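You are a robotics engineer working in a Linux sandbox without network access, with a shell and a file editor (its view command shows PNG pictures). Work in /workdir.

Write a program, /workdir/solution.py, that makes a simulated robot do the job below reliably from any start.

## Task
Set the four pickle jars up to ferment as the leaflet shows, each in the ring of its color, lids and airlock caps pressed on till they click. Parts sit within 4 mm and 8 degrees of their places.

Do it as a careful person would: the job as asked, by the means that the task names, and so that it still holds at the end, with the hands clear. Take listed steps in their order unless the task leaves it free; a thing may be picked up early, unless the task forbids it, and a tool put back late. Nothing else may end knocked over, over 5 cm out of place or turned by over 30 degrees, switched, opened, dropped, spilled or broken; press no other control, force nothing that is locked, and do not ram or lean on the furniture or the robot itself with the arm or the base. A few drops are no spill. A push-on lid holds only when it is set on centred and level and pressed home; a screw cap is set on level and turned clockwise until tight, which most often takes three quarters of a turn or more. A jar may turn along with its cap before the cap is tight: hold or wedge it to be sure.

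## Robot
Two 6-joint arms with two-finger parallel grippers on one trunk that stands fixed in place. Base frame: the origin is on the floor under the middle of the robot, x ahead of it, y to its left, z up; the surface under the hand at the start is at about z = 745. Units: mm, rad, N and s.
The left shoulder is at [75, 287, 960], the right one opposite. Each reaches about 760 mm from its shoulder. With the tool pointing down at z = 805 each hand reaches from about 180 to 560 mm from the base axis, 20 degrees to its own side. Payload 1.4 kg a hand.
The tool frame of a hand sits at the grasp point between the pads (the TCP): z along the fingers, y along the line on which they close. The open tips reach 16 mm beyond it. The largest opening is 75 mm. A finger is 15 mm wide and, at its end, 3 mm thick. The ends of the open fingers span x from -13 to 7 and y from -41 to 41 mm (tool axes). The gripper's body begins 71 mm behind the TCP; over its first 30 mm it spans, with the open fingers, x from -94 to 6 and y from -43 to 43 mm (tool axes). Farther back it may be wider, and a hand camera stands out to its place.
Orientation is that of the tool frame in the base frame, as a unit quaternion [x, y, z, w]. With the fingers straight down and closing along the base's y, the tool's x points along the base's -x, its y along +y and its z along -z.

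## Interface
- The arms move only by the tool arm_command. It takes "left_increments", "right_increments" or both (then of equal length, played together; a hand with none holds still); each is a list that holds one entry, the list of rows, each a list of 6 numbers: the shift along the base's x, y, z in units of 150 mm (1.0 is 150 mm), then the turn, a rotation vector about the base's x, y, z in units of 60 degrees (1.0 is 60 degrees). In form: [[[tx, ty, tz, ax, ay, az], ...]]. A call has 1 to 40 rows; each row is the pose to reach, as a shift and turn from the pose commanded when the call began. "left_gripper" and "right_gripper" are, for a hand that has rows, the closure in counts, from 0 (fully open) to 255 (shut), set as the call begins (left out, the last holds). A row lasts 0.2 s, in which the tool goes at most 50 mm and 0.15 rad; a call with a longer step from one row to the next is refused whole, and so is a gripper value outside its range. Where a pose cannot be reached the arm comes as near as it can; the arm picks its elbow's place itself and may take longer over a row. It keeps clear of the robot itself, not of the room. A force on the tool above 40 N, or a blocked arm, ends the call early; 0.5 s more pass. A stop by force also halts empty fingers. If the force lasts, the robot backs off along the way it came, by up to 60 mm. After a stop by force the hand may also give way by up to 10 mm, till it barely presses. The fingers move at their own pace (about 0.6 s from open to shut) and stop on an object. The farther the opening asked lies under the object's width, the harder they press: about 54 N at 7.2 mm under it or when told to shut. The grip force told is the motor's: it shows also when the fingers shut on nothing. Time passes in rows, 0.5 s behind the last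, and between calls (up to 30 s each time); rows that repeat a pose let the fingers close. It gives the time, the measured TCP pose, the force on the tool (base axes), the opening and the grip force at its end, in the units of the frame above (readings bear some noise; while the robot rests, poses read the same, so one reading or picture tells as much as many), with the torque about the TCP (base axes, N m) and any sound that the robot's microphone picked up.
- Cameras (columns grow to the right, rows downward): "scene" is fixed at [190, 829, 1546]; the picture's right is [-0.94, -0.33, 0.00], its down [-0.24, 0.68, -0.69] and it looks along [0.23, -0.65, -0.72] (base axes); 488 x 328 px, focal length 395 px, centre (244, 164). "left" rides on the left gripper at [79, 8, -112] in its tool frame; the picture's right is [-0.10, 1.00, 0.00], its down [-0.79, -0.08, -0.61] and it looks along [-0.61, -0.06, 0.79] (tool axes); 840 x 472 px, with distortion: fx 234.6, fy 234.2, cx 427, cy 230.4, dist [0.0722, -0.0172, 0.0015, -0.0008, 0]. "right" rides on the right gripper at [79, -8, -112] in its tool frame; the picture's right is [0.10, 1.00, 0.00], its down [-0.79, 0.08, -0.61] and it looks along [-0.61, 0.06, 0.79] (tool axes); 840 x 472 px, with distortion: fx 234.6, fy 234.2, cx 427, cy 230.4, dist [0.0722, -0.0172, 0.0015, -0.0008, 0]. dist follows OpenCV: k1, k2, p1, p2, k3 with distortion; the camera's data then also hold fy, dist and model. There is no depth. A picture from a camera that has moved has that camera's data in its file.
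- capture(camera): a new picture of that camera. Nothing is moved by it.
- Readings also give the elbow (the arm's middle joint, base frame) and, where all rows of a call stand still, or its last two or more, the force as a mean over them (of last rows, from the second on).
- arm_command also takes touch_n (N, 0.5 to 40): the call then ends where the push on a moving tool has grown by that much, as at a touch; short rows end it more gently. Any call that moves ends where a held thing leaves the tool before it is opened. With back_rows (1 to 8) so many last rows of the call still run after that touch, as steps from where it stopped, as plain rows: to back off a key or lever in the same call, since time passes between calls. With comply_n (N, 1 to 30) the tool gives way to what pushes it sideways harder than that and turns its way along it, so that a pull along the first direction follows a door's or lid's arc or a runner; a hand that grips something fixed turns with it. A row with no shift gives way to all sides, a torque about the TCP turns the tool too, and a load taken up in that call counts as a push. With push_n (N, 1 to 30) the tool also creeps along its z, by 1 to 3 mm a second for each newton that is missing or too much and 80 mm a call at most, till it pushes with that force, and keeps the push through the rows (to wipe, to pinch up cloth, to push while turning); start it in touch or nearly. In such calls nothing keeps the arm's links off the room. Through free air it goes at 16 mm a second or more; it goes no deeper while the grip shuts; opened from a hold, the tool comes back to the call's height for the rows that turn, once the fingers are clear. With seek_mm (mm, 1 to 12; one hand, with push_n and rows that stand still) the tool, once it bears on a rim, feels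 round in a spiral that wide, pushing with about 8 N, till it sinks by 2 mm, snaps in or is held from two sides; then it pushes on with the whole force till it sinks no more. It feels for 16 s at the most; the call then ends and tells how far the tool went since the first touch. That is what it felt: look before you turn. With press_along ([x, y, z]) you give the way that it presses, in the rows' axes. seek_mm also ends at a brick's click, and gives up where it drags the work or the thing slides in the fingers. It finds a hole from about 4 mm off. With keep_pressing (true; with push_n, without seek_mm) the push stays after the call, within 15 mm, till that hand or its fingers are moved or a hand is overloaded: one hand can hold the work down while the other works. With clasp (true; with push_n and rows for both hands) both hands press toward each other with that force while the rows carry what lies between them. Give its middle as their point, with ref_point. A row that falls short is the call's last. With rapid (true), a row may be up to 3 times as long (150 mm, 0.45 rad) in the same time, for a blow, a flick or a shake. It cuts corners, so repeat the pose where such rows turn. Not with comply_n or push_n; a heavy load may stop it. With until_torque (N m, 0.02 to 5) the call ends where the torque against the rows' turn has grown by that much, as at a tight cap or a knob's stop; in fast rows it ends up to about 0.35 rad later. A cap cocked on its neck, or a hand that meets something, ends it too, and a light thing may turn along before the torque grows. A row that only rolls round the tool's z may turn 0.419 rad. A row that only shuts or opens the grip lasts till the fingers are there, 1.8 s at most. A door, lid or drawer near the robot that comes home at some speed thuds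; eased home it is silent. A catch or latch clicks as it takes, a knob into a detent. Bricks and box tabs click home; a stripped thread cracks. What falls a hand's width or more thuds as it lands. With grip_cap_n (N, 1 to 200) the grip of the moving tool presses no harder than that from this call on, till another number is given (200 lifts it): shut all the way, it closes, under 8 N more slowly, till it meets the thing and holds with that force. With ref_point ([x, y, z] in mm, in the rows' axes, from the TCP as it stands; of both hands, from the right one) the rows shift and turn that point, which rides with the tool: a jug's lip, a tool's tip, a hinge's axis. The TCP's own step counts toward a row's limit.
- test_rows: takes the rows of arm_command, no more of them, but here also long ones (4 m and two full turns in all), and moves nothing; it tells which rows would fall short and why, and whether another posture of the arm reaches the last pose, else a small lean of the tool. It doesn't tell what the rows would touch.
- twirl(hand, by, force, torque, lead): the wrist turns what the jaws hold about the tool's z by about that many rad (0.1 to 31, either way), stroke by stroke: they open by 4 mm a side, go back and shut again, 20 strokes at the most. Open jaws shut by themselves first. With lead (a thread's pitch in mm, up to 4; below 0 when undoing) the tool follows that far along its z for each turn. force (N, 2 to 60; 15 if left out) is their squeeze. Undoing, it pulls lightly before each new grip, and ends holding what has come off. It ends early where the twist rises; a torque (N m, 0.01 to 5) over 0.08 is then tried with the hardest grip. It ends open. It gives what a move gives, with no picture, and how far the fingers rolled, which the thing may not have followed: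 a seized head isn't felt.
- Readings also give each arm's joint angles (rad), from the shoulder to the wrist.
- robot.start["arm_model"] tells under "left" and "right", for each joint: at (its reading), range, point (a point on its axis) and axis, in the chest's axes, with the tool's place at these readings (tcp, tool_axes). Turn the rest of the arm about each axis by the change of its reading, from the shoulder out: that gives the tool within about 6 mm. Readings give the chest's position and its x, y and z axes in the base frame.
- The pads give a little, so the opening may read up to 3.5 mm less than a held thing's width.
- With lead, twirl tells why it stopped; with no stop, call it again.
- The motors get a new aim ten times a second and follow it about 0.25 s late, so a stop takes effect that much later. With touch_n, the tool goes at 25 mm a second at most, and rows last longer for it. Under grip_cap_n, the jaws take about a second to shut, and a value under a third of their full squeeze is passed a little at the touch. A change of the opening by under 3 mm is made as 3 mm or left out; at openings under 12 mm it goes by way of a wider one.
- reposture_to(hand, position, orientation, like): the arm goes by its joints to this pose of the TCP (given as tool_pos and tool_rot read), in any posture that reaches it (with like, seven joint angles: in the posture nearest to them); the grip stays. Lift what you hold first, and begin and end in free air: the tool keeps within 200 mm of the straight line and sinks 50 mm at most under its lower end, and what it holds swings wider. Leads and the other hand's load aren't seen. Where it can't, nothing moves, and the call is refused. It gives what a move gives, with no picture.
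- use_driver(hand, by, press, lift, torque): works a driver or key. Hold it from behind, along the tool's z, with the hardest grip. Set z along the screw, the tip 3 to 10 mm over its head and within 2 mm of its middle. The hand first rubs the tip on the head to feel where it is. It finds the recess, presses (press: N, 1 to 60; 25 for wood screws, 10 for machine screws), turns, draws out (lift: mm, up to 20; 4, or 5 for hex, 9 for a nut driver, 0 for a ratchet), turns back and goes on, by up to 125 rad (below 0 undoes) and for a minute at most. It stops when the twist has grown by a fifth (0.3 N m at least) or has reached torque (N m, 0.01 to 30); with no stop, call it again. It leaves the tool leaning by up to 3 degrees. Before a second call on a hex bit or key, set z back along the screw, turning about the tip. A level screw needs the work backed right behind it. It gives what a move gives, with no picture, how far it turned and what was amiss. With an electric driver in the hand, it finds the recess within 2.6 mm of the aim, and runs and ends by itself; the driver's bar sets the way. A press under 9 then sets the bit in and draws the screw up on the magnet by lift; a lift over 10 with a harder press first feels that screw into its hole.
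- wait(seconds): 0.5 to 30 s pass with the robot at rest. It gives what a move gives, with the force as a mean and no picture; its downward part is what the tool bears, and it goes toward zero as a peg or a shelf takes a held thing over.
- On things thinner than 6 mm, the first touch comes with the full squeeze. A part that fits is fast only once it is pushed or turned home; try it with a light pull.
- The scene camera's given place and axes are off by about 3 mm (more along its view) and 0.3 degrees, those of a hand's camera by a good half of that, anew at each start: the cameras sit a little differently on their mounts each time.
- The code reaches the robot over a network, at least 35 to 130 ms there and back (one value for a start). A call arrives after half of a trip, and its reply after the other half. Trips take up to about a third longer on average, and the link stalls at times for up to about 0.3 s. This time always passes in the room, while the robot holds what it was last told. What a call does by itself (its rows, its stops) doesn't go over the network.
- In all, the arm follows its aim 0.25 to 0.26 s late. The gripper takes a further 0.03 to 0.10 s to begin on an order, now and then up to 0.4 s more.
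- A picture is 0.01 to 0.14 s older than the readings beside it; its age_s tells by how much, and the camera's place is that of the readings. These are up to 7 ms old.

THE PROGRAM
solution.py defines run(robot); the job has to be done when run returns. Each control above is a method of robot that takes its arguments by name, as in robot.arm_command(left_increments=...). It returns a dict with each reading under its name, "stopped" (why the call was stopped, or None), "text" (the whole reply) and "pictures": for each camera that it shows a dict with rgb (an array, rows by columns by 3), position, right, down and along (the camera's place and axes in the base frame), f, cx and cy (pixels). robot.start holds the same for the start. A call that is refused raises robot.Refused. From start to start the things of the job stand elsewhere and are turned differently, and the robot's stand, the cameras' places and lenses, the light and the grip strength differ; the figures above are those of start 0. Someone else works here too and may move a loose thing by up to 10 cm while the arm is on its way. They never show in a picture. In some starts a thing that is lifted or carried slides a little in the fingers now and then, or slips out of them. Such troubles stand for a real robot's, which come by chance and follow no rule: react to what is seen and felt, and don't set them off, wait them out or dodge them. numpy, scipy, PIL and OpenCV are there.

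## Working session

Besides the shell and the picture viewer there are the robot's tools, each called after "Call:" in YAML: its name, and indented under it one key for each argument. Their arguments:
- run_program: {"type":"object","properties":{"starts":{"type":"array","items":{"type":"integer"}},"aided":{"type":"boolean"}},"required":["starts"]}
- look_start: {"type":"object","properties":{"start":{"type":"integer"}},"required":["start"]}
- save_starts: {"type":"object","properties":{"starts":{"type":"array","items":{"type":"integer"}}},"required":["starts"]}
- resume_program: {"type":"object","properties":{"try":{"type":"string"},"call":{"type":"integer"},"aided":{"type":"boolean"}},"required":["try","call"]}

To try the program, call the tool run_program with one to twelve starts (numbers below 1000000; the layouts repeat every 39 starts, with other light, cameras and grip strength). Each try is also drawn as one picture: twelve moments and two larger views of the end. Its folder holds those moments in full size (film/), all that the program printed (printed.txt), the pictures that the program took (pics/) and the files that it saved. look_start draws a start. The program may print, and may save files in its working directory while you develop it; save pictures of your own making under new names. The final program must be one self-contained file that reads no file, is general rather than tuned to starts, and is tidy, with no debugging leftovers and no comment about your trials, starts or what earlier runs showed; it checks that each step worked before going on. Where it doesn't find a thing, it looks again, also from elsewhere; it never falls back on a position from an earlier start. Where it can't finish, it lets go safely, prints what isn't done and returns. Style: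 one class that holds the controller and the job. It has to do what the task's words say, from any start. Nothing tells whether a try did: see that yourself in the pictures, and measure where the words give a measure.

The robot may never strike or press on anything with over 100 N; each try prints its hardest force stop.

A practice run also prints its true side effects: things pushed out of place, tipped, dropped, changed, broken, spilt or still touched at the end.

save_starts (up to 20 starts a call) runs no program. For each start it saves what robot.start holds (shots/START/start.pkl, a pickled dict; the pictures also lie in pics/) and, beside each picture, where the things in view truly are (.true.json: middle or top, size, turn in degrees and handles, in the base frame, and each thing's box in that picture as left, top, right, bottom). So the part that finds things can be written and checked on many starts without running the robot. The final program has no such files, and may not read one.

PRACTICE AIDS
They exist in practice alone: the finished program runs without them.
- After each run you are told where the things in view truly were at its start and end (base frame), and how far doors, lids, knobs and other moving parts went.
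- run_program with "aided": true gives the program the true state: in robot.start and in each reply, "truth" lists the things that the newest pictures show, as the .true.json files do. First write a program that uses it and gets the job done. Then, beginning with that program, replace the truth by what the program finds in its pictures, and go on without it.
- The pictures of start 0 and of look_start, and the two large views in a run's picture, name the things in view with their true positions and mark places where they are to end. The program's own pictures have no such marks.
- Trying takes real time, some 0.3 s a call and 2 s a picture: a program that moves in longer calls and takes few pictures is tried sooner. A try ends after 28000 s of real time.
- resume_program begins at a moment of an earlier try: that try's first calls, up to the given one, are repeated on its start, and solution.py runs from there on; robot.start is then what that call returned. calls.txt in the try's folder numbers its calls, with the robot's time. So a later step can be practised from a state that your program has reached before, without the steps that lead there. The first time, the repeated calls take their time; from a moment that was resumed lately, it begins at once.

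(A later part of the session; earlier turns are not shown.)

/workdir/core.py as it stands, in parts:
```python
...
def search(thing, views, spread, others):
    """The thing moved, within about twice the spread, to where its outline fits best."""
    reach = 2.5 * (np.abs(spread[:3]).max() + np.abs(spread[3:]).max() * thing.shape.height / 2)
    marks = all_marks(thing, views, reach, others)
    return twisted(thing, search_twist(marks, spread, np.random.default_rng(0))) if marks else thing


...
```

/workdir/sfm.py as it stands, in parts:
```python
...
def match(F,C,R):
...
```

```bash
cd /workdir && for s in 62 43 57 61 66; do echo "=== $s"; grep -n -B9 -A3 '!! Setback' runs/027_start$s/log.txt | cut -c1-230 | head -70; done | head -230
```

```text
=== 62
31-    down miss [1.6 0.4 3.1] F [0.1 0.8 3.3] trim [ 0.2 -9.5 -8.8  0.6 -0.2  0.9] [ 1  1  1 -1  1  1]
32-    width 58.9 grip [-2.3 -1.  -3.3]
33-104 DELIVER jar purple left lean 29 drop 0 gap 14.0
34-    load 109 [-2.3  0.1  0.5] 0.6deg goal [ 0.  -0.3  0.1] off [-2.6  0.7 30. ] tilt 0.7 [58, 65] ERR [-0.3  0.9  0.5] hv [ 0.1 -0.1  1.7]
35-    load 112 [ 0.1 -0.   0.4] 0.3deg goal [ 0.3 -0.1 -0. ] off [-0.1  0.9 28.3] tilt 0.2 [62, 67] ERR [-1.2  0.6  0.8] hv [ 0.   0.9 -0.1]
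36-    down miss [-0.3 -0.9  1. ] F [0.  0.3 5.6] trim [  2.7 -10.   -1.5 -10.6   3.9   2.8] [ 1  1  1 -1  1  1]
37-      push z+0.8 F [-1.6  1.   6.9] xy [-0.1 -0.3] tilt 0.3
38-    pressed True
39-    sits 118 True [61] [1.1 0.5 0.4] 0.3deg
40:!! Setback: no jar is to be seen within reach
41-118 SURVEY 
42-    sits 168 True [58] [ 0.6 -0.2  0.2] 0.2deg
43-    sits 168 True [55] [-0.2 -1.   1.1] 0.4deg
--
114-    width 23.2 grip [ 1.2 -1.9  0.9]
115-309 DELIVER lid green right lean 45 drop 0 gap 7.4
116-    load 315 [-0.6  1.4 -0.5] 0.6deg goal [0.2 0.6 0.1] off [-1.   0.2 16.1] tilt 0.7 [65, 52] ERR [-0.8  0.2  0.1] hv [ 0.  -0.5 -1.3]
117-    load 318 [-0.   0.2  0. ] 0.1deg goal [-0.1  0.4  0.1] off [-0.4 -0.4 16.3] tilt 0.3 [69, 53] ERR [-0.4 -0.4  0.3] hv [-0.4 -0.1 -1.6]
118-    down miss [3.9 3.4 7.1] F [6.1 3.3 8. ] trim [  1.7 -13.2   3.2  -4.9   2.7   6.1] [ 1  1  1 -1  1  1]
119-      push z+5.3 F [8.1 5.2 7.7] xy [4.8 4.2] tilt 1.8
120-      push z+4.1 F [5.9 2.8 6.4] xy [5.8 4.8] tilt 1.8
121-    EXTRA 322 {'stopped': 'stopped in row 8 (right hand): the arm was blocked; the commanded pose is now the measured one'}
122-      push z+1.9 F [-6.7 -6.4  1. ] xy [3.9 4.2] tilt 1.6
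123:!! Setback: stopped in row 8 (right hand): the arm was blocked; the commanded pose is now the measured one
124-322 SURVEY 
125-    sits 351 True [52] [ 1.6 -1.2  0. ] 1.1deg
126-    sits 351 True [41] [ 1.7 -1.   0.4] 1.1deg
=== 43
32-    down miss [0.4 1.2 0.3] F [0.7 1.4 2.1] trim [ 0.5 -7.6 -5.4  1.7 -0.8 -0.1] [ 1  1  1 -1  1  1]
33-    width 59.2 grip [ 1.5 -0.1  0.5]
34-106 DELIVER jar purple left lean 29 drop 0 gap 14.0
35-    load 111 [-0.4 -1.5 -0.2] 1.1deg goal [ 0.3 -0.1 -0.1] off [-2.  -0.6 25.9] tilt 0.9 [50, 63] ERR [ 1.4 -1.  -0.7] hv [-1.4  1.5 -2.1]
36-    load 114 [ 0.1 -0.5  0.5] 0.8deg goal [ 0.3 -0.1 -0. ] off [-0.6  0.  26.9] tilt 0.6 [52, 63] ERR [ 0.5 -1.8  0.4] hv [-0.8  0.6 -1.7]
37-    down miss [ 0.5 -1.4  0.9] F [ 2.4 -1.8  3.5] trim [  1.2  -7.9 -13.    1.6   2.2   4.8] [ 1  1  1 -1  1  1]
38-      push z+0.7 F [1.2 1.  4.8] xy [ 0.3 -1.6] tilt 0.0
39-    pressed True
40-    sits 120 False [52] [ 3.4 -0.8 -0.6] 0.3deg
41:!! Setback: the jar does not show in its place
42-120 SURVEY 
43-    sits 170 True [54] [ 0.3 -1.1  0.5] 0.6deg
44-    sits 170 True [61] [ 0.6 -0.5  0.9] 1.5deg
45-    sits 170 True [56] [-0.7 -0.1  0.5] 0.9deg
46-WORLD 170 n 20 caddy [ 457.7 -116.3  744.5] [1, 1, 1, 0] l(461,-309,768;0|75/80) l(460,-399,767;0|79/80) l(594,-302,767;1|73/79) l(575,-406,768;0|73/78) c(356,-287,761;0|93/80) c(396,-336,761;1|89/81) c(333,-373,761;0|96/80) c(
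47-170 FETCH jar left [342.9  97.6 804.6] tilt 0 lean 13 w60 h60 gap 14.0 t=374 cpu=61
48-    sight 173 [0.3 0.7 0.2] 0.7deg [59] hv [ 4.1 -2.9  3.1]
49:!! Setback: the weight does not show where it was
50-173 SURVEY 
51-    sits 220 True [58] [ 0.4 -1.1  0.9] 1.2deg
52-    sits 220 True [61] [ 0.6 -0.6  1. ] 1.4deg
--
248-    pressed False
249-    load 576 [ 0.5 -1.1 -1.2] 0.8deg goal [-0.5  0.4 -0.2] off [ 0.3 -1.2 14.3] tilt 0.9 [15, 46] ? hv [-0.7  0.4 -1.7]
250-    down miss [10.1  2.3  6.1] F [5.6 1.2 9. ] trim [ 0.8 -4.2 -2.8  0.4 -0.9  5.5] [ 1  1  1 -1  1  1]
251-      push z+5.8 F [-0.6 -1.7  6.9] xy [10.1  2.3] tilt 2.5
252-      push z-31.7 F [12.5  3.1  1. ] xy [-0.3 -3.7] tilt 2.9
253-      push z-35.2 F [ 6.6  1.4 -2.9] xy [ 7.3 -1.7] tilt 1.7
254-      push z-35.6 F [ 3.9  1.5 -2.7] xy [ 7.5 -1.7] tilt 1.7
255-    EXTRA 582 {'stopped': 'stopped in row 8 (right hand): the arm was blocked; the commanded pose is now the measured one'}
256-      push z-40.8 F [-0.8 -0.7  4.2] xy [ 9.1 -0.8] tilt 1.7
257:!! Setback: stopped in row 8 (right hand): the arm was blocked; the commanded pose is now the measured one
258-582 SURVEY 
259-    sits 604 True [54] [0.8 0.6 0.4] 2.2deg
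260-    sits 604 True [49] [ 0.   0.2 -0.3] 1.0deg
--
309-    pressed False
310-    load 695 [-1.1 -0.6  0.8] 0.9deg goal [-0.1 -0.   0. ] off [-0.2  0.1 17.5] tilt 0.8 [31, 49] ? hv [ 1.2 -0.3 -0.2]
311-    down miss [-0.1  0.5 12.5] F [9.8 2.3 7.3] trim [ 0.6 -2.  -5.6  2.4  1.8  2.3] [ 1 -1  1 -1  1  1]
312-      push z+13.1 F [6.4 2.  5.7] xy [-0.1  0.5] tilt 1.6
313-    pressed False
314-    load 701 [ 0.4  0.1 -0.4] 0.3deg goal [ 0.  -0.1  0.1] off [ 0.7 -0.1 17.8] tilt 0.3 [31, 50] ? hv [ 0.7 -1.1  1.4]
315-    down miss [-0.3  0.4 12.2] F [9.6 2.5 6.6] trim [ 2.3 -4.5  2.4 -4.1  1.   1.8] [ 1 -1  1 -1  1  1]
316-      push z+12.6 F [3.9 0.1 4.1] xy [-0.6  0.3] tilt 1.5
317-    pressed False
318:!! Setback: the cap does not go into its place
319-704 SURVEY 
320-    sits 723 True [49] [-0.6  1.2  1.3] 1.5deg
321-    sits 723 True [52] [ 0.2  0.3 -0.3] 0.2deg
322-    sits 723 True [75] [-0.5 -0.4 -0.2] 0.9deg
323-    sits 723 True [56] [-0.1  0.5  0.3] 1.2deg
324-WORLD 723 n 20 caddy [ 457.6 -116.8  744.5] [4, 4, 5, 4] c(396,-337,761;1|84/78) c(412,-313,1091;14|95/77) c(360,-440,761;1|89/76)
325-723 PUT DOWN
326:!! Setback: there is no room to put the cap down
327-723 SURVEY 
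328-    sits 742 True [53] [-0.1  1.3  1.5] 0.5deg
329-    sits 742 True [51] [-0.2  0.6 -0.4] 0.5deg
330-    sits 742 True [80] [-0.4 -0.1  0. ] 1.3deg
331-    sits 742 True [52] [0.2 0.7 0.1] 0.4deg
332-WORLD 742 n 20 caddy [ 457.6 -117.1  744.5] [4, 4, 5, 4] c(396,-336,761;1|84/78) c(414,-310,1090;14|95/77) c(360,-440,761;1|89/76)
333-742 PUT DOWN
334:!! Setback: there is no room to put the cap down
335-742 SURVEY 
336-    sits 761 True [54] [ 0.1  1.  -0.2] 0.8deg
337-    sits 761 True [48] [-0.2  0.5  0.4] 1.0deg
338-    sits 761 True [75] [-0.7 -0.   0.2] 0.8deg
339-    sits 761 True [52] [-0.8  0.6  0.1] 0.7deg
340-WORLD 761 n 20 caddy [ 458.1 -117.3  744.4] [4, 4, 5, 4] c(396,-336,761;1|84/78) c(414,-310,1091;14|95/77) c(360,-440,761;1|89/76)
341-761 PUT DOWN
342:!! Setback: there is no room to put the cap down
=== 57
138-    load 303 [0.1 0.3 0.4] 0.1deg goal [-0.1  0.   0.3] off [ 0.3 -0.2 18.9] tilt 0.0 [73, 57] ERR [ 0.3 -1.2 -1.1] hv [ 0.1 -0.5  0.8]
139-    down miss [0.5 0.3 0.1] F [2.3 0.6 7. ] trim [ 3.  -3.9 -1.7  0.8  2.8  4.6] [ 1  1  1 -1  1  1]
140-      push z-0.1 F [3.9 2.7 8.8] xy [0.6 0. ] tilt 0.5
141-    EXTRA 306 {'heard': 'snap'}
142-      push z-1.1 F [7.2 5.4 9.9] xy [ 0.2 -0.3] tilt 0.4
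143-    pressed True
144-    sits 310 True [82] [ 0.1 -1.5 -0.5] 0.4deg
145-310 FETCH airlock left [ 390.4 -235.7  784.8] tilt 0 lean 45 w30 h44 gap 14.0 t=680 cpu=67
146-    sight 314 [-0.8  1.1  0.1] 0.6deg [47] hv [-0.5 -0.3  0.7]
147:!! Setback: the cap does not show where it was
148-314 SURVEY 
149-    sits 363 True [78] [ 1.  -0.7  0.1] 0.2deg
150-    sits 363 True [82] [ 0.6  0.3 -0.2] 0.2deg
=== 61
208-    pressed True
209-    sits 445 True [60] [ 2.   0.2 -0.9] 1.0deg
210-445 FETCH airlock right [ 574.5 -507.   759.2] tilt 89 lean 120 w30 h46 gap 14.0 t=955 cpu=74
211-    sight 448 [ 0.7  1.  -0. ] 0.4deg [51] hv [ 1.6 -1.2  3.7]
212-    sight 450 [ 0.4  0.1 -0.1] 0.3deg [51] hv [ 0.4 -1.5  2.1]
213-    down miss [-1.   1.1 -0.6] F [-1.1 -0.2  3.4] trim [  1.3  -7.1   4.4 -10.4  -2.2  -0.6] [ 1  1  1 -1  1  1]
214-    width 28.6 grip [ 0.7  0.6 -1.4]
215-453 PUT DOWN
216-    down miss [-0.1  0.6 -0.9] F [-0.1 -0.6  6.3] trim [ 1.8 -4.5 -0.9 -7.7 -0.8 -3.4] [ 1  1  1 -1  1  1]
217:!! Setback: the airlock has to be taken anew
218-458 SURVEY 
219-    sits 493 True [62] [0.3 0.3 0.2] 0.5deg
220-    sits 493 True [62] [ 0.1  0.8 -0.2] 1.2deg
=== 66
```

```bash
cd /workdir && cat sn.py t37.py; ls runs | tail -20; ls runs/027_start62 | grep -v -E 'sight|snap' 
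```

```text
# offline: controller from a snapshot (angles = aims unless the reading was saved)
from tl import *
import core
def load(run,n):
    d=pickle.load(open(f'/workdir/runs/{run}/snap{n}.pkl','rb'))
    f=Fermenter.__new__(Fermenter);vars(f).update(d)
    if 'reading0' in d: f.reading=d['reading0']
    else:
        f.reading={}
        for a in f.arms: f.reading.update({a.hand+'_joint angles':np.insert(a.aim,2,0),a.hand+'_tool_pos':forward(a.hand,a.aim)[0],a.hand+'_grip_width':a.grip.width if a.part else 75.})
    return f
def sight(run,name):
    d=pickle.load(open(f'/workdir/runs/{run}/{name}.pkl','rb'));V=[]
    for v in d['views']:
        v=Record(**v);v.smooth=cv2.imdecode(v.png,1);v.rgb=v.smooth;v.free=cv2.imdecode(v.free,0);V.append(v)
    d['views']=V;return Record(**d)
def show(things,view,others=(),mm=45,S=300,at=None,raw=False):
    p=middle(things[0]) if at is None else at
    uv,d=project(view,p);w=mm*view.focal[0]/max(d,1);k=S/(2*w)
    M=np.array([[k,0,S/2-k*uv[0]],[0,k,S/2-k*uv[1]]])
    im=cv2.warpAffine(view.smooth[...,::-1].copy(),M,(S,S),flags=cv2.INTER_CUBIC)
    for t,col in zip([] if raw else things,[(0,255,0),(255,255,0),(255,0,255)]*9):
        m=edge_marks(t,view,1,cover(t,view,list(others)))
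        if m is not None:
            for u in m.pixels@M[:,:2].T+M[:,2]: cv2.circle(im,(int(u[0]*8),int(u[1]*8)),9,col,-1,cv2.LINE_AA,3)
    return im
from sn import *
run=sys.argv[1];ims=[[],[]]
for n in sys.argv[2:]:
    d=sight(run,'sight'+n.rstrip('r'))
    for k,v in enumerate(d.views): ims[k].append(show(d.focus,v,d.things,mm=36 if d.focus[0].kind!='jar' else 70,raw=n.endswith('r')))
sheet(ims[0]+ims[1],len(ims[0]))
019_start37
019_start4
019_start7
020_start18
020_start25
021_start25
022_start25
023_start25
024_start43
024_start53
024_start57
024_start62
024_start72
025_start57
026_start57
027_start43
027_start57
027_start61
027_start62
027_start66
calls.txt
film
film.png
log.txt
pics
printed.txt
solution.py
survey168.pkl
survey351.pkl
survey48.pkl
```

```bash
cd /workdir && grep -h WORLD runs/027_start62/log.txt | cut -c1-700; echo; grep -h WORLD runs/027_start43/log.txt | head -3| cut -c1-700; echo;  grep -h WORLD runs/027_start57/log.txt | cut -c1-700; echo; sed -n 205,245p runs/027_start61/log.txt | cut -c1-260; sed -n 124,140p runs/027_start62/log.txt | cut -c1-260
```

```text
WORLD 48 n 19 caddy [498.3  44.8 744.5] [0, 0, 0, 0] l(515,-244,767;0|77/77) l(516,-154,768;0|73/78) l(605,-245,767;1|73/73) l(674,-150,764;13|64/69) c(393,-176,761;0|94/83) c(450,-182,761;0|92/81) c(410,-230,761;0|93/80) c(367,-351,758;24|96/70) w(382,307,769;0|69/64) w(533,205,769;0|69/63) w(504,294,768;0|71/61) w(575,284,768;0|64/61) j(669,328,798;22|54/52) j(584,476,800;20|51/57) j(629,209,804;0|54/63) a(621,-395,775;0|65/59) a(638,-311,785;0|59/61) a(582,-334,785;0|54/55) a(521,-385,775;0|53/56)
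WORLD 168 n 20 caddy [498.3  44.7 744.3] [1, 0, 1, 1] l(515,-244,767;0|77/77) l(516,-154,768;1|68/79) l(605,-245,768;1|71/73) l(674,-150,764;12|58/67) c(393,-176,761;0|84/81) c(450,-182,761;1|92/81) c(410,-230,761;1|93/83) c(367,-351,758;23|97/73) w(382,307,769;1|73/65) w(533,205,769;1|69/63) w(504,294,768;0|72/62) w(575,284,768;0|68/63) a(620,-395,775;0|68/59) a(638,-311,785;1|61/59) a(581,-334,785;1|57/56) a(521,-385,775;0|55/55) j(489,525,774;90|43/56)
WORLD 351 n 20 caddy [498.   45.3 744.4] [2, 2, 2, 2] l(515,-244,767;0|77/77) l(399,-307,1065;12|68/79) l(605,-245,767;1|71/73) l(674,-150,764;12|58/67) c(393,-176,761;0|84/81) c(450,-182,761;1|92/81) c(410,-230,761;1|93/83) c(367,-351,758;23|97/73) a(620,-395,775;0|68/59) a(638,-311,785;1|61/59) a(581,-334,785;1|57/56) a(522,-385,775;0|55/55)

WORLD 48 n 20 caddy [ 458.  -116.8  744.6] [0, 0, 0, 0] l(461,-309,768;0|74/79) l(460,-399,768;0|73/79) l(595,-302,768;0|71/78) l(575,-406,768;0|68/77) c(356,-287,761;0|94/81) c(396,-336,761;0|90/82) c(333,-373,761;0|95/79) c(360,-440,761;0|93/80) w(418,58,769;0|83/61) w(329,329,766;23|92/56) w(340,207,769;0|88/57) w(469,182,768;0|78/58) j(569,186,804;0|58/59) j(465,307,804;0|56/56) j(580,334,800;19|57/49) j(343,97,805;0|81/61) a(577,-565,775;0|56/59) a(304,-482,775;0|62/56) a(334,-564,775;0|57/57) a(445,-644,760;92|69/50)
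WORLD 170 n 20 caddy [ 457.7 -116.3  744.5] [1, 1, 1, 0] l(461,-309,768;0|75/80) l(460,-399,767;0|79/80) l(594,-302,767;1|73/79) l(575,-406,768;0|73/78) c(356,-287,761;0|93/80) c(396,-336,761;1|89/81) c(333,-373,761;0|96/80) c(360,-440,761;1|93/79) w(417,58,769;1|81/67) w(329,329,766;22|93/57) w(340,206,769;1|87/60) w(469,182,768;0|85/60) j(343,98,805;0|81/61) a(577,-565,775;1|62/59) a(304,-482,775;0|64/57) a(334,-564,775;0|61/59) a(445,-644,760;90|72/53)
WORLD 220 n 20 caddy [ 457.7 -116.4  744.4] [1, 1, 1, 0] l(461,-309,768;0|71/79) l(460,-399,767;0|70/76) l(595,-302,767;1|70/77) l(575,-406,768;0|75/77) c(356,-287,761;1|90/76) c(396,-337,761;1|84/78) c(333,-374,761;1|95/77) c(360,-440,761;1|89/76) w(417,58,769;1|76/63) w(329,329,766;23|93/58) w(340,207,769;1|88/61) w(469,182,768;1|83/64) j(343,98,805;1|81/61) a(578,-565,775;1|68/59) a(304,-482,775;0|65/56) a(334,-564,775;0|60/57) a(445,-644,760;91|68/52)

WORLD 48 n 20 caddy [461.9 122.1 744.5] [0, 0, 0, 0] l(473,-59,768;0|75/83) l(559,-189,768;0|74/81) l(586,-96,768;0|73/81) l(468,-189,767;0|72/79) c(346,-161,761;0|97/80) c(329,-81,761;0|97/79) c(403,-126,761;0|90/75) c(440,-339,756;16|87/65) w(530,292,768;0|86/68) w(351,513,768;0|81/61) w(347,407,768;0|79/55) w(452,414,768;0|80/54) j(581,390,804;1|56/58) j(478,498,804;0|33/61) j(567,503,804;0|45/60) j(377,330,804;1|69/64) a(626,-347,775;0|71/66) a(350,-353,775;0|71/59) a(515,-331,775;0|70/59) a(390,-236,785;0|64/56)
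WORLD 363 n 20 caddy [461.9 122.  744.7] [3, 3, 3, 3] c(346,-161,761;1|97/82) c(329,-81,761;0|97/79) c(403,-126,761;1|92/78) c(440,-339,756;15|92/67) a(625,-347,775;1|71/65) a(350,-352,775;0|68/61) a(514,-331,775;0|73/64) a(390,-235,785;0|63/59)

    down miss [ 0.7 -0.4 -0.3] F [ 3.9 -0.6  7.7] trim [ 1.8 -8.9  3.6 -3.1 -1.4  3.3] [ 1  1  1 -1  1  1]
      push z-0.5 F [ 5.6 -1.4  9.1] xy [ 0.8 -0.5] tilt 0.3
      push z-0.4 F [0.5 0.7 5.5] xy [ 0.9 -0.5] tilt 0.4
    pressed True
    sits 445 True [60] [ 2.   0.2 -0.9] 1.0deg
445 FETCH airlock right [ 574.5 -507.   759.2] tilt 89 lean 120 w30 h46 gap 14.0 t=955 cpu=74
    sight 448 [ 0.7  1.  -0. ] 0.4deg [51] hv [ 1.6 -1.2  3.7]
    sight 450 [ 0.4  0.1 -0.1] 0.3deg [51] hv [ 0.4 -1.5  2.1]
    down miss [-1.   1.1 -0.6] F [-1.1 -0.2  3.4] trim [  1.3  -7.1   4.4 -10.4  -2.2  -0.6] [ 1  1  1 -1  1  1]
    width 28.6 grip [ 0.7  0.6 -1.4]
453 PUT DOWN
    down miss [-0.1  0.6 -0.9] F [-0.1 -0.6  6.3] trim [ 1.8 -4.5 -0.9 -7.7 -0.8 -3.4] [ 1  1  1 -1  1  1]
!! Setback: the airlock has to be taken anew
458 SURVEY 
    sits 493 True [62] [0.3 0.3 0.2] 0.5deg
    sits 493 True [62] [ 0.1  0.8 -0.2] 1.2deg
    sits 493 True [59] [ 0.7  0.1 -0.8] 1.4deg
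    sits 493 True [80] [ 0.9  0.6 -0.2] 0.4deg
WORLD 493 n 20 caddy [538.2 -37.4 744.5] [4, 4, 4, 3] c(448,-351,761;0|92/85) c(412,-239,761;1|93/86) c(452,-288,761;1|93/83) c(540,-526,751;1|88/81) a(392,-151,759;89|86/54)
493 FETCH airlock right [ 392.2 -151.3  759.3] tilt 89 lean 120 w9 h3 gap 14.0 t=1064 cpu=82
    sight 496 [ 0.7  0.7 -0.1] 0.4deg [57] hv [0.5 0.3 0.2]
    down miss [-0.2  0.1 -0.5] F [ 0.7 -1.2  3.9] trim [ 1.9 -3.  -4.9  0.4  1.2  2. ] [ 1  1  1 -1  1  1]
    width 8.1 grip [ 0.5  0.3 -0.1]
500 TAKE airlock left [ 382.5  -32.7 1008.8] tilt 71 lean 45 w30 h44 gap 0.0 t=1089 cpu=83
    sight 504 [-0.3  0.8  0.5] 1.8deg [54] hv [-0.3  0.4 -0.4]
    down miss [0.4 0.8 0.7] F [0.7 1.4 2.3] trim [ 2.9 -7.8  0.2 -0.2  1.5  6.2] [ 1  1  1 -1  1  1]
    width 28.9 grip [0.5 0.2 0.1]
508 DELIVER airlock yellow left lean 45 drop 0 gap 13.5
    load 513 [-0.6 -0.5  0.5] 1.5deg goal [-0.3 -0.1 -0.1] off [-1.   1.  21.2] tilt 1.9 [56, 72] ERR [0.3 0.  0.2] hv [-0.2  0.5 -4.5]
    load 516 [-0.5  0.7 -0.5] 1.7deg goal [-0.4  0.2 -0. ] off [-0.8  0.6 27.7] tilt 1.4 [57, 74] ERR [-0.3  0.1 -0.3] hv [-0.  -0.3  3.2]
    load 519 [0.1 0.3 0.3] 0.9deg goal [-0.1  0.1 -0.1] off [ 0.2 -0.6 26.4] tilt 1.1 [56, 74] ERR [-0.3  0.7 -0.6] hv [-0.3 -0.3  1. ]
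    down miss [ 0.  -0.2 -0.2] F [1.5 0.3 4.9] trim [ 2.1 -5.6 -5.   4.3 -0.9  2.3] [ 1  1  1 -1  1  1]
      push z-0.2 F [1.3 0.3 5.9] xy [ 0.6 -0.1] tilt 0.4
      push z-0.0 F [2.  0.2 6.7] xy [ 1.3 -0.1] tilt 0.6
    pressed True
    sits 526 True [57] [ 1.6 -0.8 -1.6] 0.5deg
526 FETCH cap right [ 412.5 -239.3  761. ] tilt 1 lean 45 w36 h15 gap 14.0 t=1142 cpu=84
    sight 529 [-0.6  0.3 -0.1] 0.4deg [65] hv [-0.8 -0.4 -0.9]
    down miss [-0.2  0.2  0.3] F [ 1.5 -0.1  3.3] trim [ 0.9 -3.7 -2.3 -7.6 -2.4  0.8] [ 1  1  1 -1  1  1]
    width 34.3 grip [ 0.5 -1.   0.3]
532 DELIVER cap green right lean 45 drop 0 gap 7.8
322 SURVEY 
    sits 351 True [52] [ 1.6 -1.2  0. ] 1.1deg
    sits 351 True [41] [ 1.7 -1.   0.4] 1.1deg
    sits 351 True [48] [0.3 0.8 0.8] 0.5deg
    sits 351 True [39] [-0.4 -0.5  0.9] 0.2deg
WORLD 351 n 20 caddy [498.   45.3 744.4] [2, 2, 2, 2] l(515,-244,767;0|77/77) l(399,-307,1065;12|68/79) l(605,-245,767;1|71/73) l(674,-150,764;12|58/67) c(393,-176,761;0|84/81) c(450,-182,761;1|92/81) c(410,-230,761;1|93/83) c(367,-351,758;23|97/73) a(620,-395
351 DELIVER lid green right lean 45 drop 0 gap 7.7
    load 356 [-2.3 -1.9  0.9] 14.4deg goal [ 0.1 -0.1  0.2] off [-5.1 -3.3 19.6] tilt 14.0 [65, 52] ERR [-0.6 -0.4 -0.8] hv [-0.2  0.3  0.5]
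356 DELIVER lid green right lean 60 drop 0 gap 7.9
    load 361 [0.4 0.5 0.5] 1.2deg goal [ 0.4  0.3 -0.2] off [ 0.7  0.  21.9] tilt 1.2 [66, 53] ERR [-0.5  0.2 -0.1] hv [ 0.8 -0.2  3.2]
    down miss [1.1 2.5 8.7] F [-1.2 -2.7  6.9] trim [ 1.1 -5.4 -1.7 -0.9 -1.9  1.4] [ 1  1  1 -1  1  1]
    EXTRA 363 {'heard': 'snap'}
      push z-0.6 F [-5.2 -4.   4.1] xy [ 0.9 -0.4] tilt 0.2
    pressed True
    sits 367 True [56] [-0.6 -2.   0.4] 0.2deg
367 FETCH lid right [ 515.2 -244.2  767.4] tilt 0 lean 37 w25 h31 gap 14.0 t=838 cpu=84
    sight 370 [0.3 0.6 0. ] 0.1deg [73] hv [-0.7  1.1 -0.3]
```

```bash
cd /workdir && cat st.py; cat > t47.py <<'E'
import re,glob,sys,numpy as np
rows=[]
for f in sorted(sum((glob.glob(a+'/log.txt') for a in sys.argv[1:]),[])):
    L=open(f).read().split('\n');kind=None
    for i,l in enumerate(L):
        m=re.match(r'\d+ (DELIVER|FETCH|TAKE|PUT) (\w+)',l)
        if m: kind=m[2] if m[1]=='DELIVER' else None;hd=l
        m=re.match(r'    down miss \[(.*?)\]',l)
        if m and kind:
            d=np.array(m[1].split(),float);rows.append((kind,d))
            if d[2]>3.5:
                j=i+1;P=[]
                while 'push' in L[j] or 'EXTRA' in L[j]: P.append(re.sub(r' F .*xy| tilt.*|.*push|    EXTRA \d+','',L[j])[:30]);j+=1
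                print(f[5:16],hd,d,re.search(r'off \[.*?\]',L[i-1])[0],re.search(r'ERR \[.*?\]|\?|$',L[i-1])[0],P,L[j].strip()[:14])
for k in ('jar','weight','lid','airlock','cap'):
    D=np.array([d for kk,d in rows if kk==k]);ok=D[:,2]<3.5;print(k,len(D),'high',(~ok).sum(),'xy rms %.2f max %.1f z %.1f..%.1f'%(np.sqrt((D[ok,:2]**2).sum(1).mean()),np.hypot(*D[ok,:2].T).max(),D[ok,2].min(),D[ok,2].max()))
E
python3 t47.py runs/027_start* | cut -c1-260
```

```text
import sys,re,glob,collections
C=collections.defaultdict(list)
for f in sys.argv[1:]:
    kind=None
    for l in open(f+'/log.txt'):
        m=re.match(r'\d+ DELIVER (\w+)',l)
        if m: kind=m[1];C[kind].append('')
        elif kind and l.startswith('    load'): C[kind][-1]+='.'
        elif kind and l.startswith('    pressed'): C[kind][-1]+='+' if 'True' in l else 'X'
for k,v in C.items(): print(k,' '.join(v))
027_start43 354 DELIVER lid green right lean 13 drop 0 gap 6.4 [1.4 0.6 7. ] off [-0.7 -0.5 18. ] ? [' z+2.1 [1.5 0.6]', ' z+1.9 [1.2 0.7]', " {'heard': 'snap'}", ' z+0.9 [1.8 1. ]'] pressed True
027_start43 528 DELIVER cap purple right lean 21 drop 0 gap 7.5 [-0.7  0.5  3.6] off [-0.1  0.5 18.7] ERR [-0.2 -0.5 -0.3] [' z+0.5 [-0.5 -0.4]', " {'heard': 'snap'}", ' z-0.7 [ 0.  -0.1]'] pressed True
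027_start43 557 DELIVER cap green right lean 24 drop 0 gap 7.1 [ 0.9  1.1 13.6] off [ 0.2  0.3 16.2] ? [' z+13.3 [1.4 1. ]'] pressed False
027_start43 557 DELIVER cap green right lean 24 drop 0 gap 7.1 [11.9  3.5  8. ] off [-0.6 -0.8 16.1] ? [' z+6.6 [9.9 2.3]'] pressed False
027_start43 557 DELIVER cap green right lean 24 drop 0 gap 7.1 [10.1  2.3  6.1] off [ 0.3 -1.2 14.3] ? [' z+5.8 [10.1  2.3]', ' z-31.7 [-0.3 -3.7]', ' z-35.2 [ 7.3 -1.7]', ' z-35.6 [ 7.5 -1.7]', " {'stopped': 'stopped in row 8", ' z-40.8 [ 9.1 -0.8]'] !! Setba
027_start43 622 DELIVER cap green right lean 24 drop 0 gap 6.3 [ 0.8  1.  10.3] off [-0.   0.9 17.5] ? [' z+10.5 [0.6 0.4]'] pressed False
027_start43 622 DELIVER cap green right lean 24 drop 0 gap 6.3 [ 1.4  1.  11.6] off [-0.5  0.2 14.8] ? [' z+12.2 [1.5 1.1]'] pressed False
027_start43 655 DELIVER cap green right lean 22 drop 0 gap 7.3 [-0.5  0.6 12.2] off [-0.   0.7 15.7] ? [' z+12.5 [-0.3  0.9]'] pressed False
027_start43 655 DELIVER cap green right lean 22 drop 0 gap 7.3 [-0.1  1.3 12.2] off [ 0.5  0.7 17. ] ? [' z+12.6 [-0.3  1.2]'] pressed False
027_start43 655 DELIVER cap green right lean 22 drop 0 gap 7.3 [ 0.2  1.8 11.8] off [ 0.1  1.2 17.2] ? [' z+12.2 [0.4 1.9]'] pressed False
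027_start43 655 DELIVER cap green right lean 22 drop 0 gap 7.3 [ 1.1  2.  11.6] off [-0.2  1.3 16.3] ? [' z+12.1 [1.6 1.3]'] pressed False
027_start43 655 DELIVER cap green right lean 22 drop 0 gap 7.3 [ 0.9  1.  11.9] off [-0.4  1.4 18.7] ? [' z+12.4 [1.  0.9]'] pressed False
027_start43 655 DELIVER cap green right lean 22 drop 0 gap 7.3 [-0.1  0.5 12.5] off [-0.2  0.1 17.5] ? [' z+13.1 [-0.1  0.5]'] pressed False
027_start43 655 DELIVER cap green right lean 22 drop 0 gap 7.3 [-0.3  0.4 12.2] off [ 0.7 -0.1 17.8] ? [' z+12.6 [-0.6  0.3]'] pressed False
027_start57 550 DELIVER cap yellow right lean 29 drop 0 gap 8.0 [0.9 1.3 8. ] off [ 0.3  0.  16.4] ? [' z+1.2 [-0.4 -0.8]', ' z+1.0 [ 0.1 -0.2]', " {'heard': 'snap'}", ' z-0.1 [-0.2 -0. ]'] pressed True
027_start61 264 DELIVER lid green right lean 45 drop 0 gap 5.9 [2.1 1.6 8. ] off [ 0.7 -0.1 15.8] ? [' z+7.0 [2.5 1.1]'] pressed False
027_start61 292 DELIVER lid orange right lean 37 drop 0 gap 5.7 [0.6 1.2 6.8] off [-0.2  0.5 17.2] ? [" {'heard': 'snap'}", ' z-1.6 [-0.7  0.4]'] pressed True
027_start61 538 DELIVER cap green right lean 45 drop 0 gap 7.9 [1.6 2.1 5.3] off [ 0.3 -0.  17.1] ERR [ 0.3  0.  -2.9] [" {'heard': 'snap'}", ' z-3.3 [-1.1 -0.1]'] pressed True
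027_start61 554 DELIVER cap orange right lean 37 drop 0 gap 7.4 [0.2 1.5 7.8] off [ 0.9 -0.6 17.7] ? [" {'heard': 'snap'}", ' z-1.0 [-2.  -0.9]'] pressed True
027_start61 579 DELIVER cap purple right lean 29 drop 0 gap 7.6 [-0.5  1.   7.3] off [ 0.1  0.7 16.6] ? [" {'heard': 'snap'}", ' z+0.4 [-0.6 -0.1]'] pressed True
027_start62 309 DELIVER lid green right lean 45 drop 0 gap 7.4 [3.9 3.4 7.1] off [-0.4 -0.4 16.3] ERR [-0.4 -0.4  0.3] [' z+5.3 [4.8 4.2]', ' z+4.1 [5.8 4.8]', " {'stopped': 'stopped in row 8", ' z+1.9 [3.9 4.2]'] !! Setback: st
027_start62 356 DELIVER lid green right lean 60 drop 0 gap 7.9 [1.1 2.5 8.7] off [ 0.7  0.  21.9] ERR [-0.5  0.2 -0.1] [" {'heard': 'snap'}", ' z-0.6 [ 0.9 -0.4]'] pressed True
027_start62 456 DELIVER airlock green right lean 53 drop 0 gap 12.1 [5.7 3.2 7. ] off [ 0.4 -0.9 23.1] ? [' z-0.7 [1.8 0.3]', ' z-0.9 [1.8 0. ]'] pressed True
027_start62 566 DELIVER cap green left lean 29 drop 0 gap 7.3 [ 1.3 -1.8  6.3] off [ 0.3 -0.5 17.9] ERR [ 0.3  0.2 -1.1] [" {'heard': 'snap'}", ' z-1.0 [-0.7 -0.5]'] pressed True
027_start62 583 DELIVER cap orange right lean 37 drop 0 gap 6.2 [0.5 1.8 7.2] off [-0.1  0.5 16. ] ? [' z+1.2 [-3.4  3.2]', " {'heard': 'snap'}", ' z+0.1 [-1.3  0.3]'] pressed True
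027_start66 205 DELIVER weight yellow left lean 21 drop 0 gap 3.9 [ 0.2 -1.7  5. ] off [-0.1 -0.8 39.4] ERR [-0.3 -0.1  1.4] [] pressed True
027_start66 439 DELIVER airlock yellow left lean 29 drop 0 gap 12.2 [-0.1 -0.8  4.2] off [ 0.1 -0.2 25.1] ERR [-0.2 -0.1  1.1] [' z+0.5 [ 0.5 -0.3]', ' z+0.1 [-0.1 -1. ]'] pressed True
027_start66 462 DELIVER cap green right lean 45 drop 0 gap 7.8 [0.5 2.5 7.3] off [ 0.5  0.  18.9] ? [' z+1.1 [-0.3  1.5]', " {'heard': 'snap'}", ' z-0.2 [-0.7  1.5]'] pressed True
027_start66 488 DELIVER cap orange right lean 37 drop 0 gap 7.0 [ 0.2  1.1 11.7] off [ 0.  -0.2 16.4] ? [" {'heard': 'snap'}", ' z-0.9 [-1.1 -0.8]'] pressed True
jar 20 high 0 xy rms 1.17 max 2.1 z -0.1..1.2
weight 20 high 1 xy rms 1.18 max 1.9 z -2.6..3.0
lid 22 high 5 xy rms 2.12 max 6.8 z -0.3..0.9
airlock 20 high 2 xy rms 1.31 max 2.5 z -0.9..0.7
cap 29 high 21 xy rms 2.71 max 4.8 z 0.8..1.9
```

```bash
cd /workdir && sed -i 's/if d\[2\]>3.5:/if d[2]<3.5 and np.hypot(*d[:2])>2.6:/' t47.py && python3 t47.py runs/027_start* | cut -c1-260; sed -i 's/if d\[2\]<3.5 and np.hypot(\*d\[:2\])>2.6:/if d[2]>3.5 or np.hypot(*d[:2])>2.6:/' t47.py
```

```text
027_start57 505 DELIVER cap orange left lean 29 drop 0 gap 7.2 [ 3.1 -2.   1.9] off [ 0.1  0.6 16.7] ? [' z+1.7 [ 3.  -1.9]', ' z+1.4 [ 2.3 -1.8]', " {'heard': 'snap'}", ' z+0.1 [ 0.9 -0.5]'] pressed True
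027_start62 612 DELIVER cap purple left lean 37 drop 0 gap 7.3 [ 4.2 -2.3  1.9] off [-0.2  0.2 18.1] ? [' z+1.2 [ 3.8 -2.6]', " {'heard': 'snap'}", ' z-0.2 [ 1.8 -1. ]'] pressed True
027_start66 277 DELIVER lid orange right lean 29 drop 0 gap 6.8 [6.  3.1 0.5] off [ 0.3  0.8 19. ] ? [' z+0.5 [7.6 2.5]', " {'heard': 'snap'}", ' z-2.1 [ 1.2 -0.4]'] pressed True
027_start66 536 DELIVER cap yellow right lean 53 drop 0 gap 7.0 [3.  2.3 1.2] off [-0.2 -0.4 15.7] ERR [-0.3  0.6 -0.3] [' z+1.5 [3.9 3.4]', " {'heard': 'snap'}", ' z-0.2 [2.8 3. ]'] pressed True
jar 20 high 0 xy rms 1.17 max 2.1 z -0.1..1.2
weight 20 high 1 xy rms 1.18 max 1.9 z -2.6..3.0
lid 22 high 5 xy rms 2.12 max 6.8 z -0.3..0.9
airlock 20 high 2 xy rms 1.31 max 2.5 z -0.9..0.7
cap 29 high 21 xy rms 2.71 max 4.8 z 0.8..1.9
```

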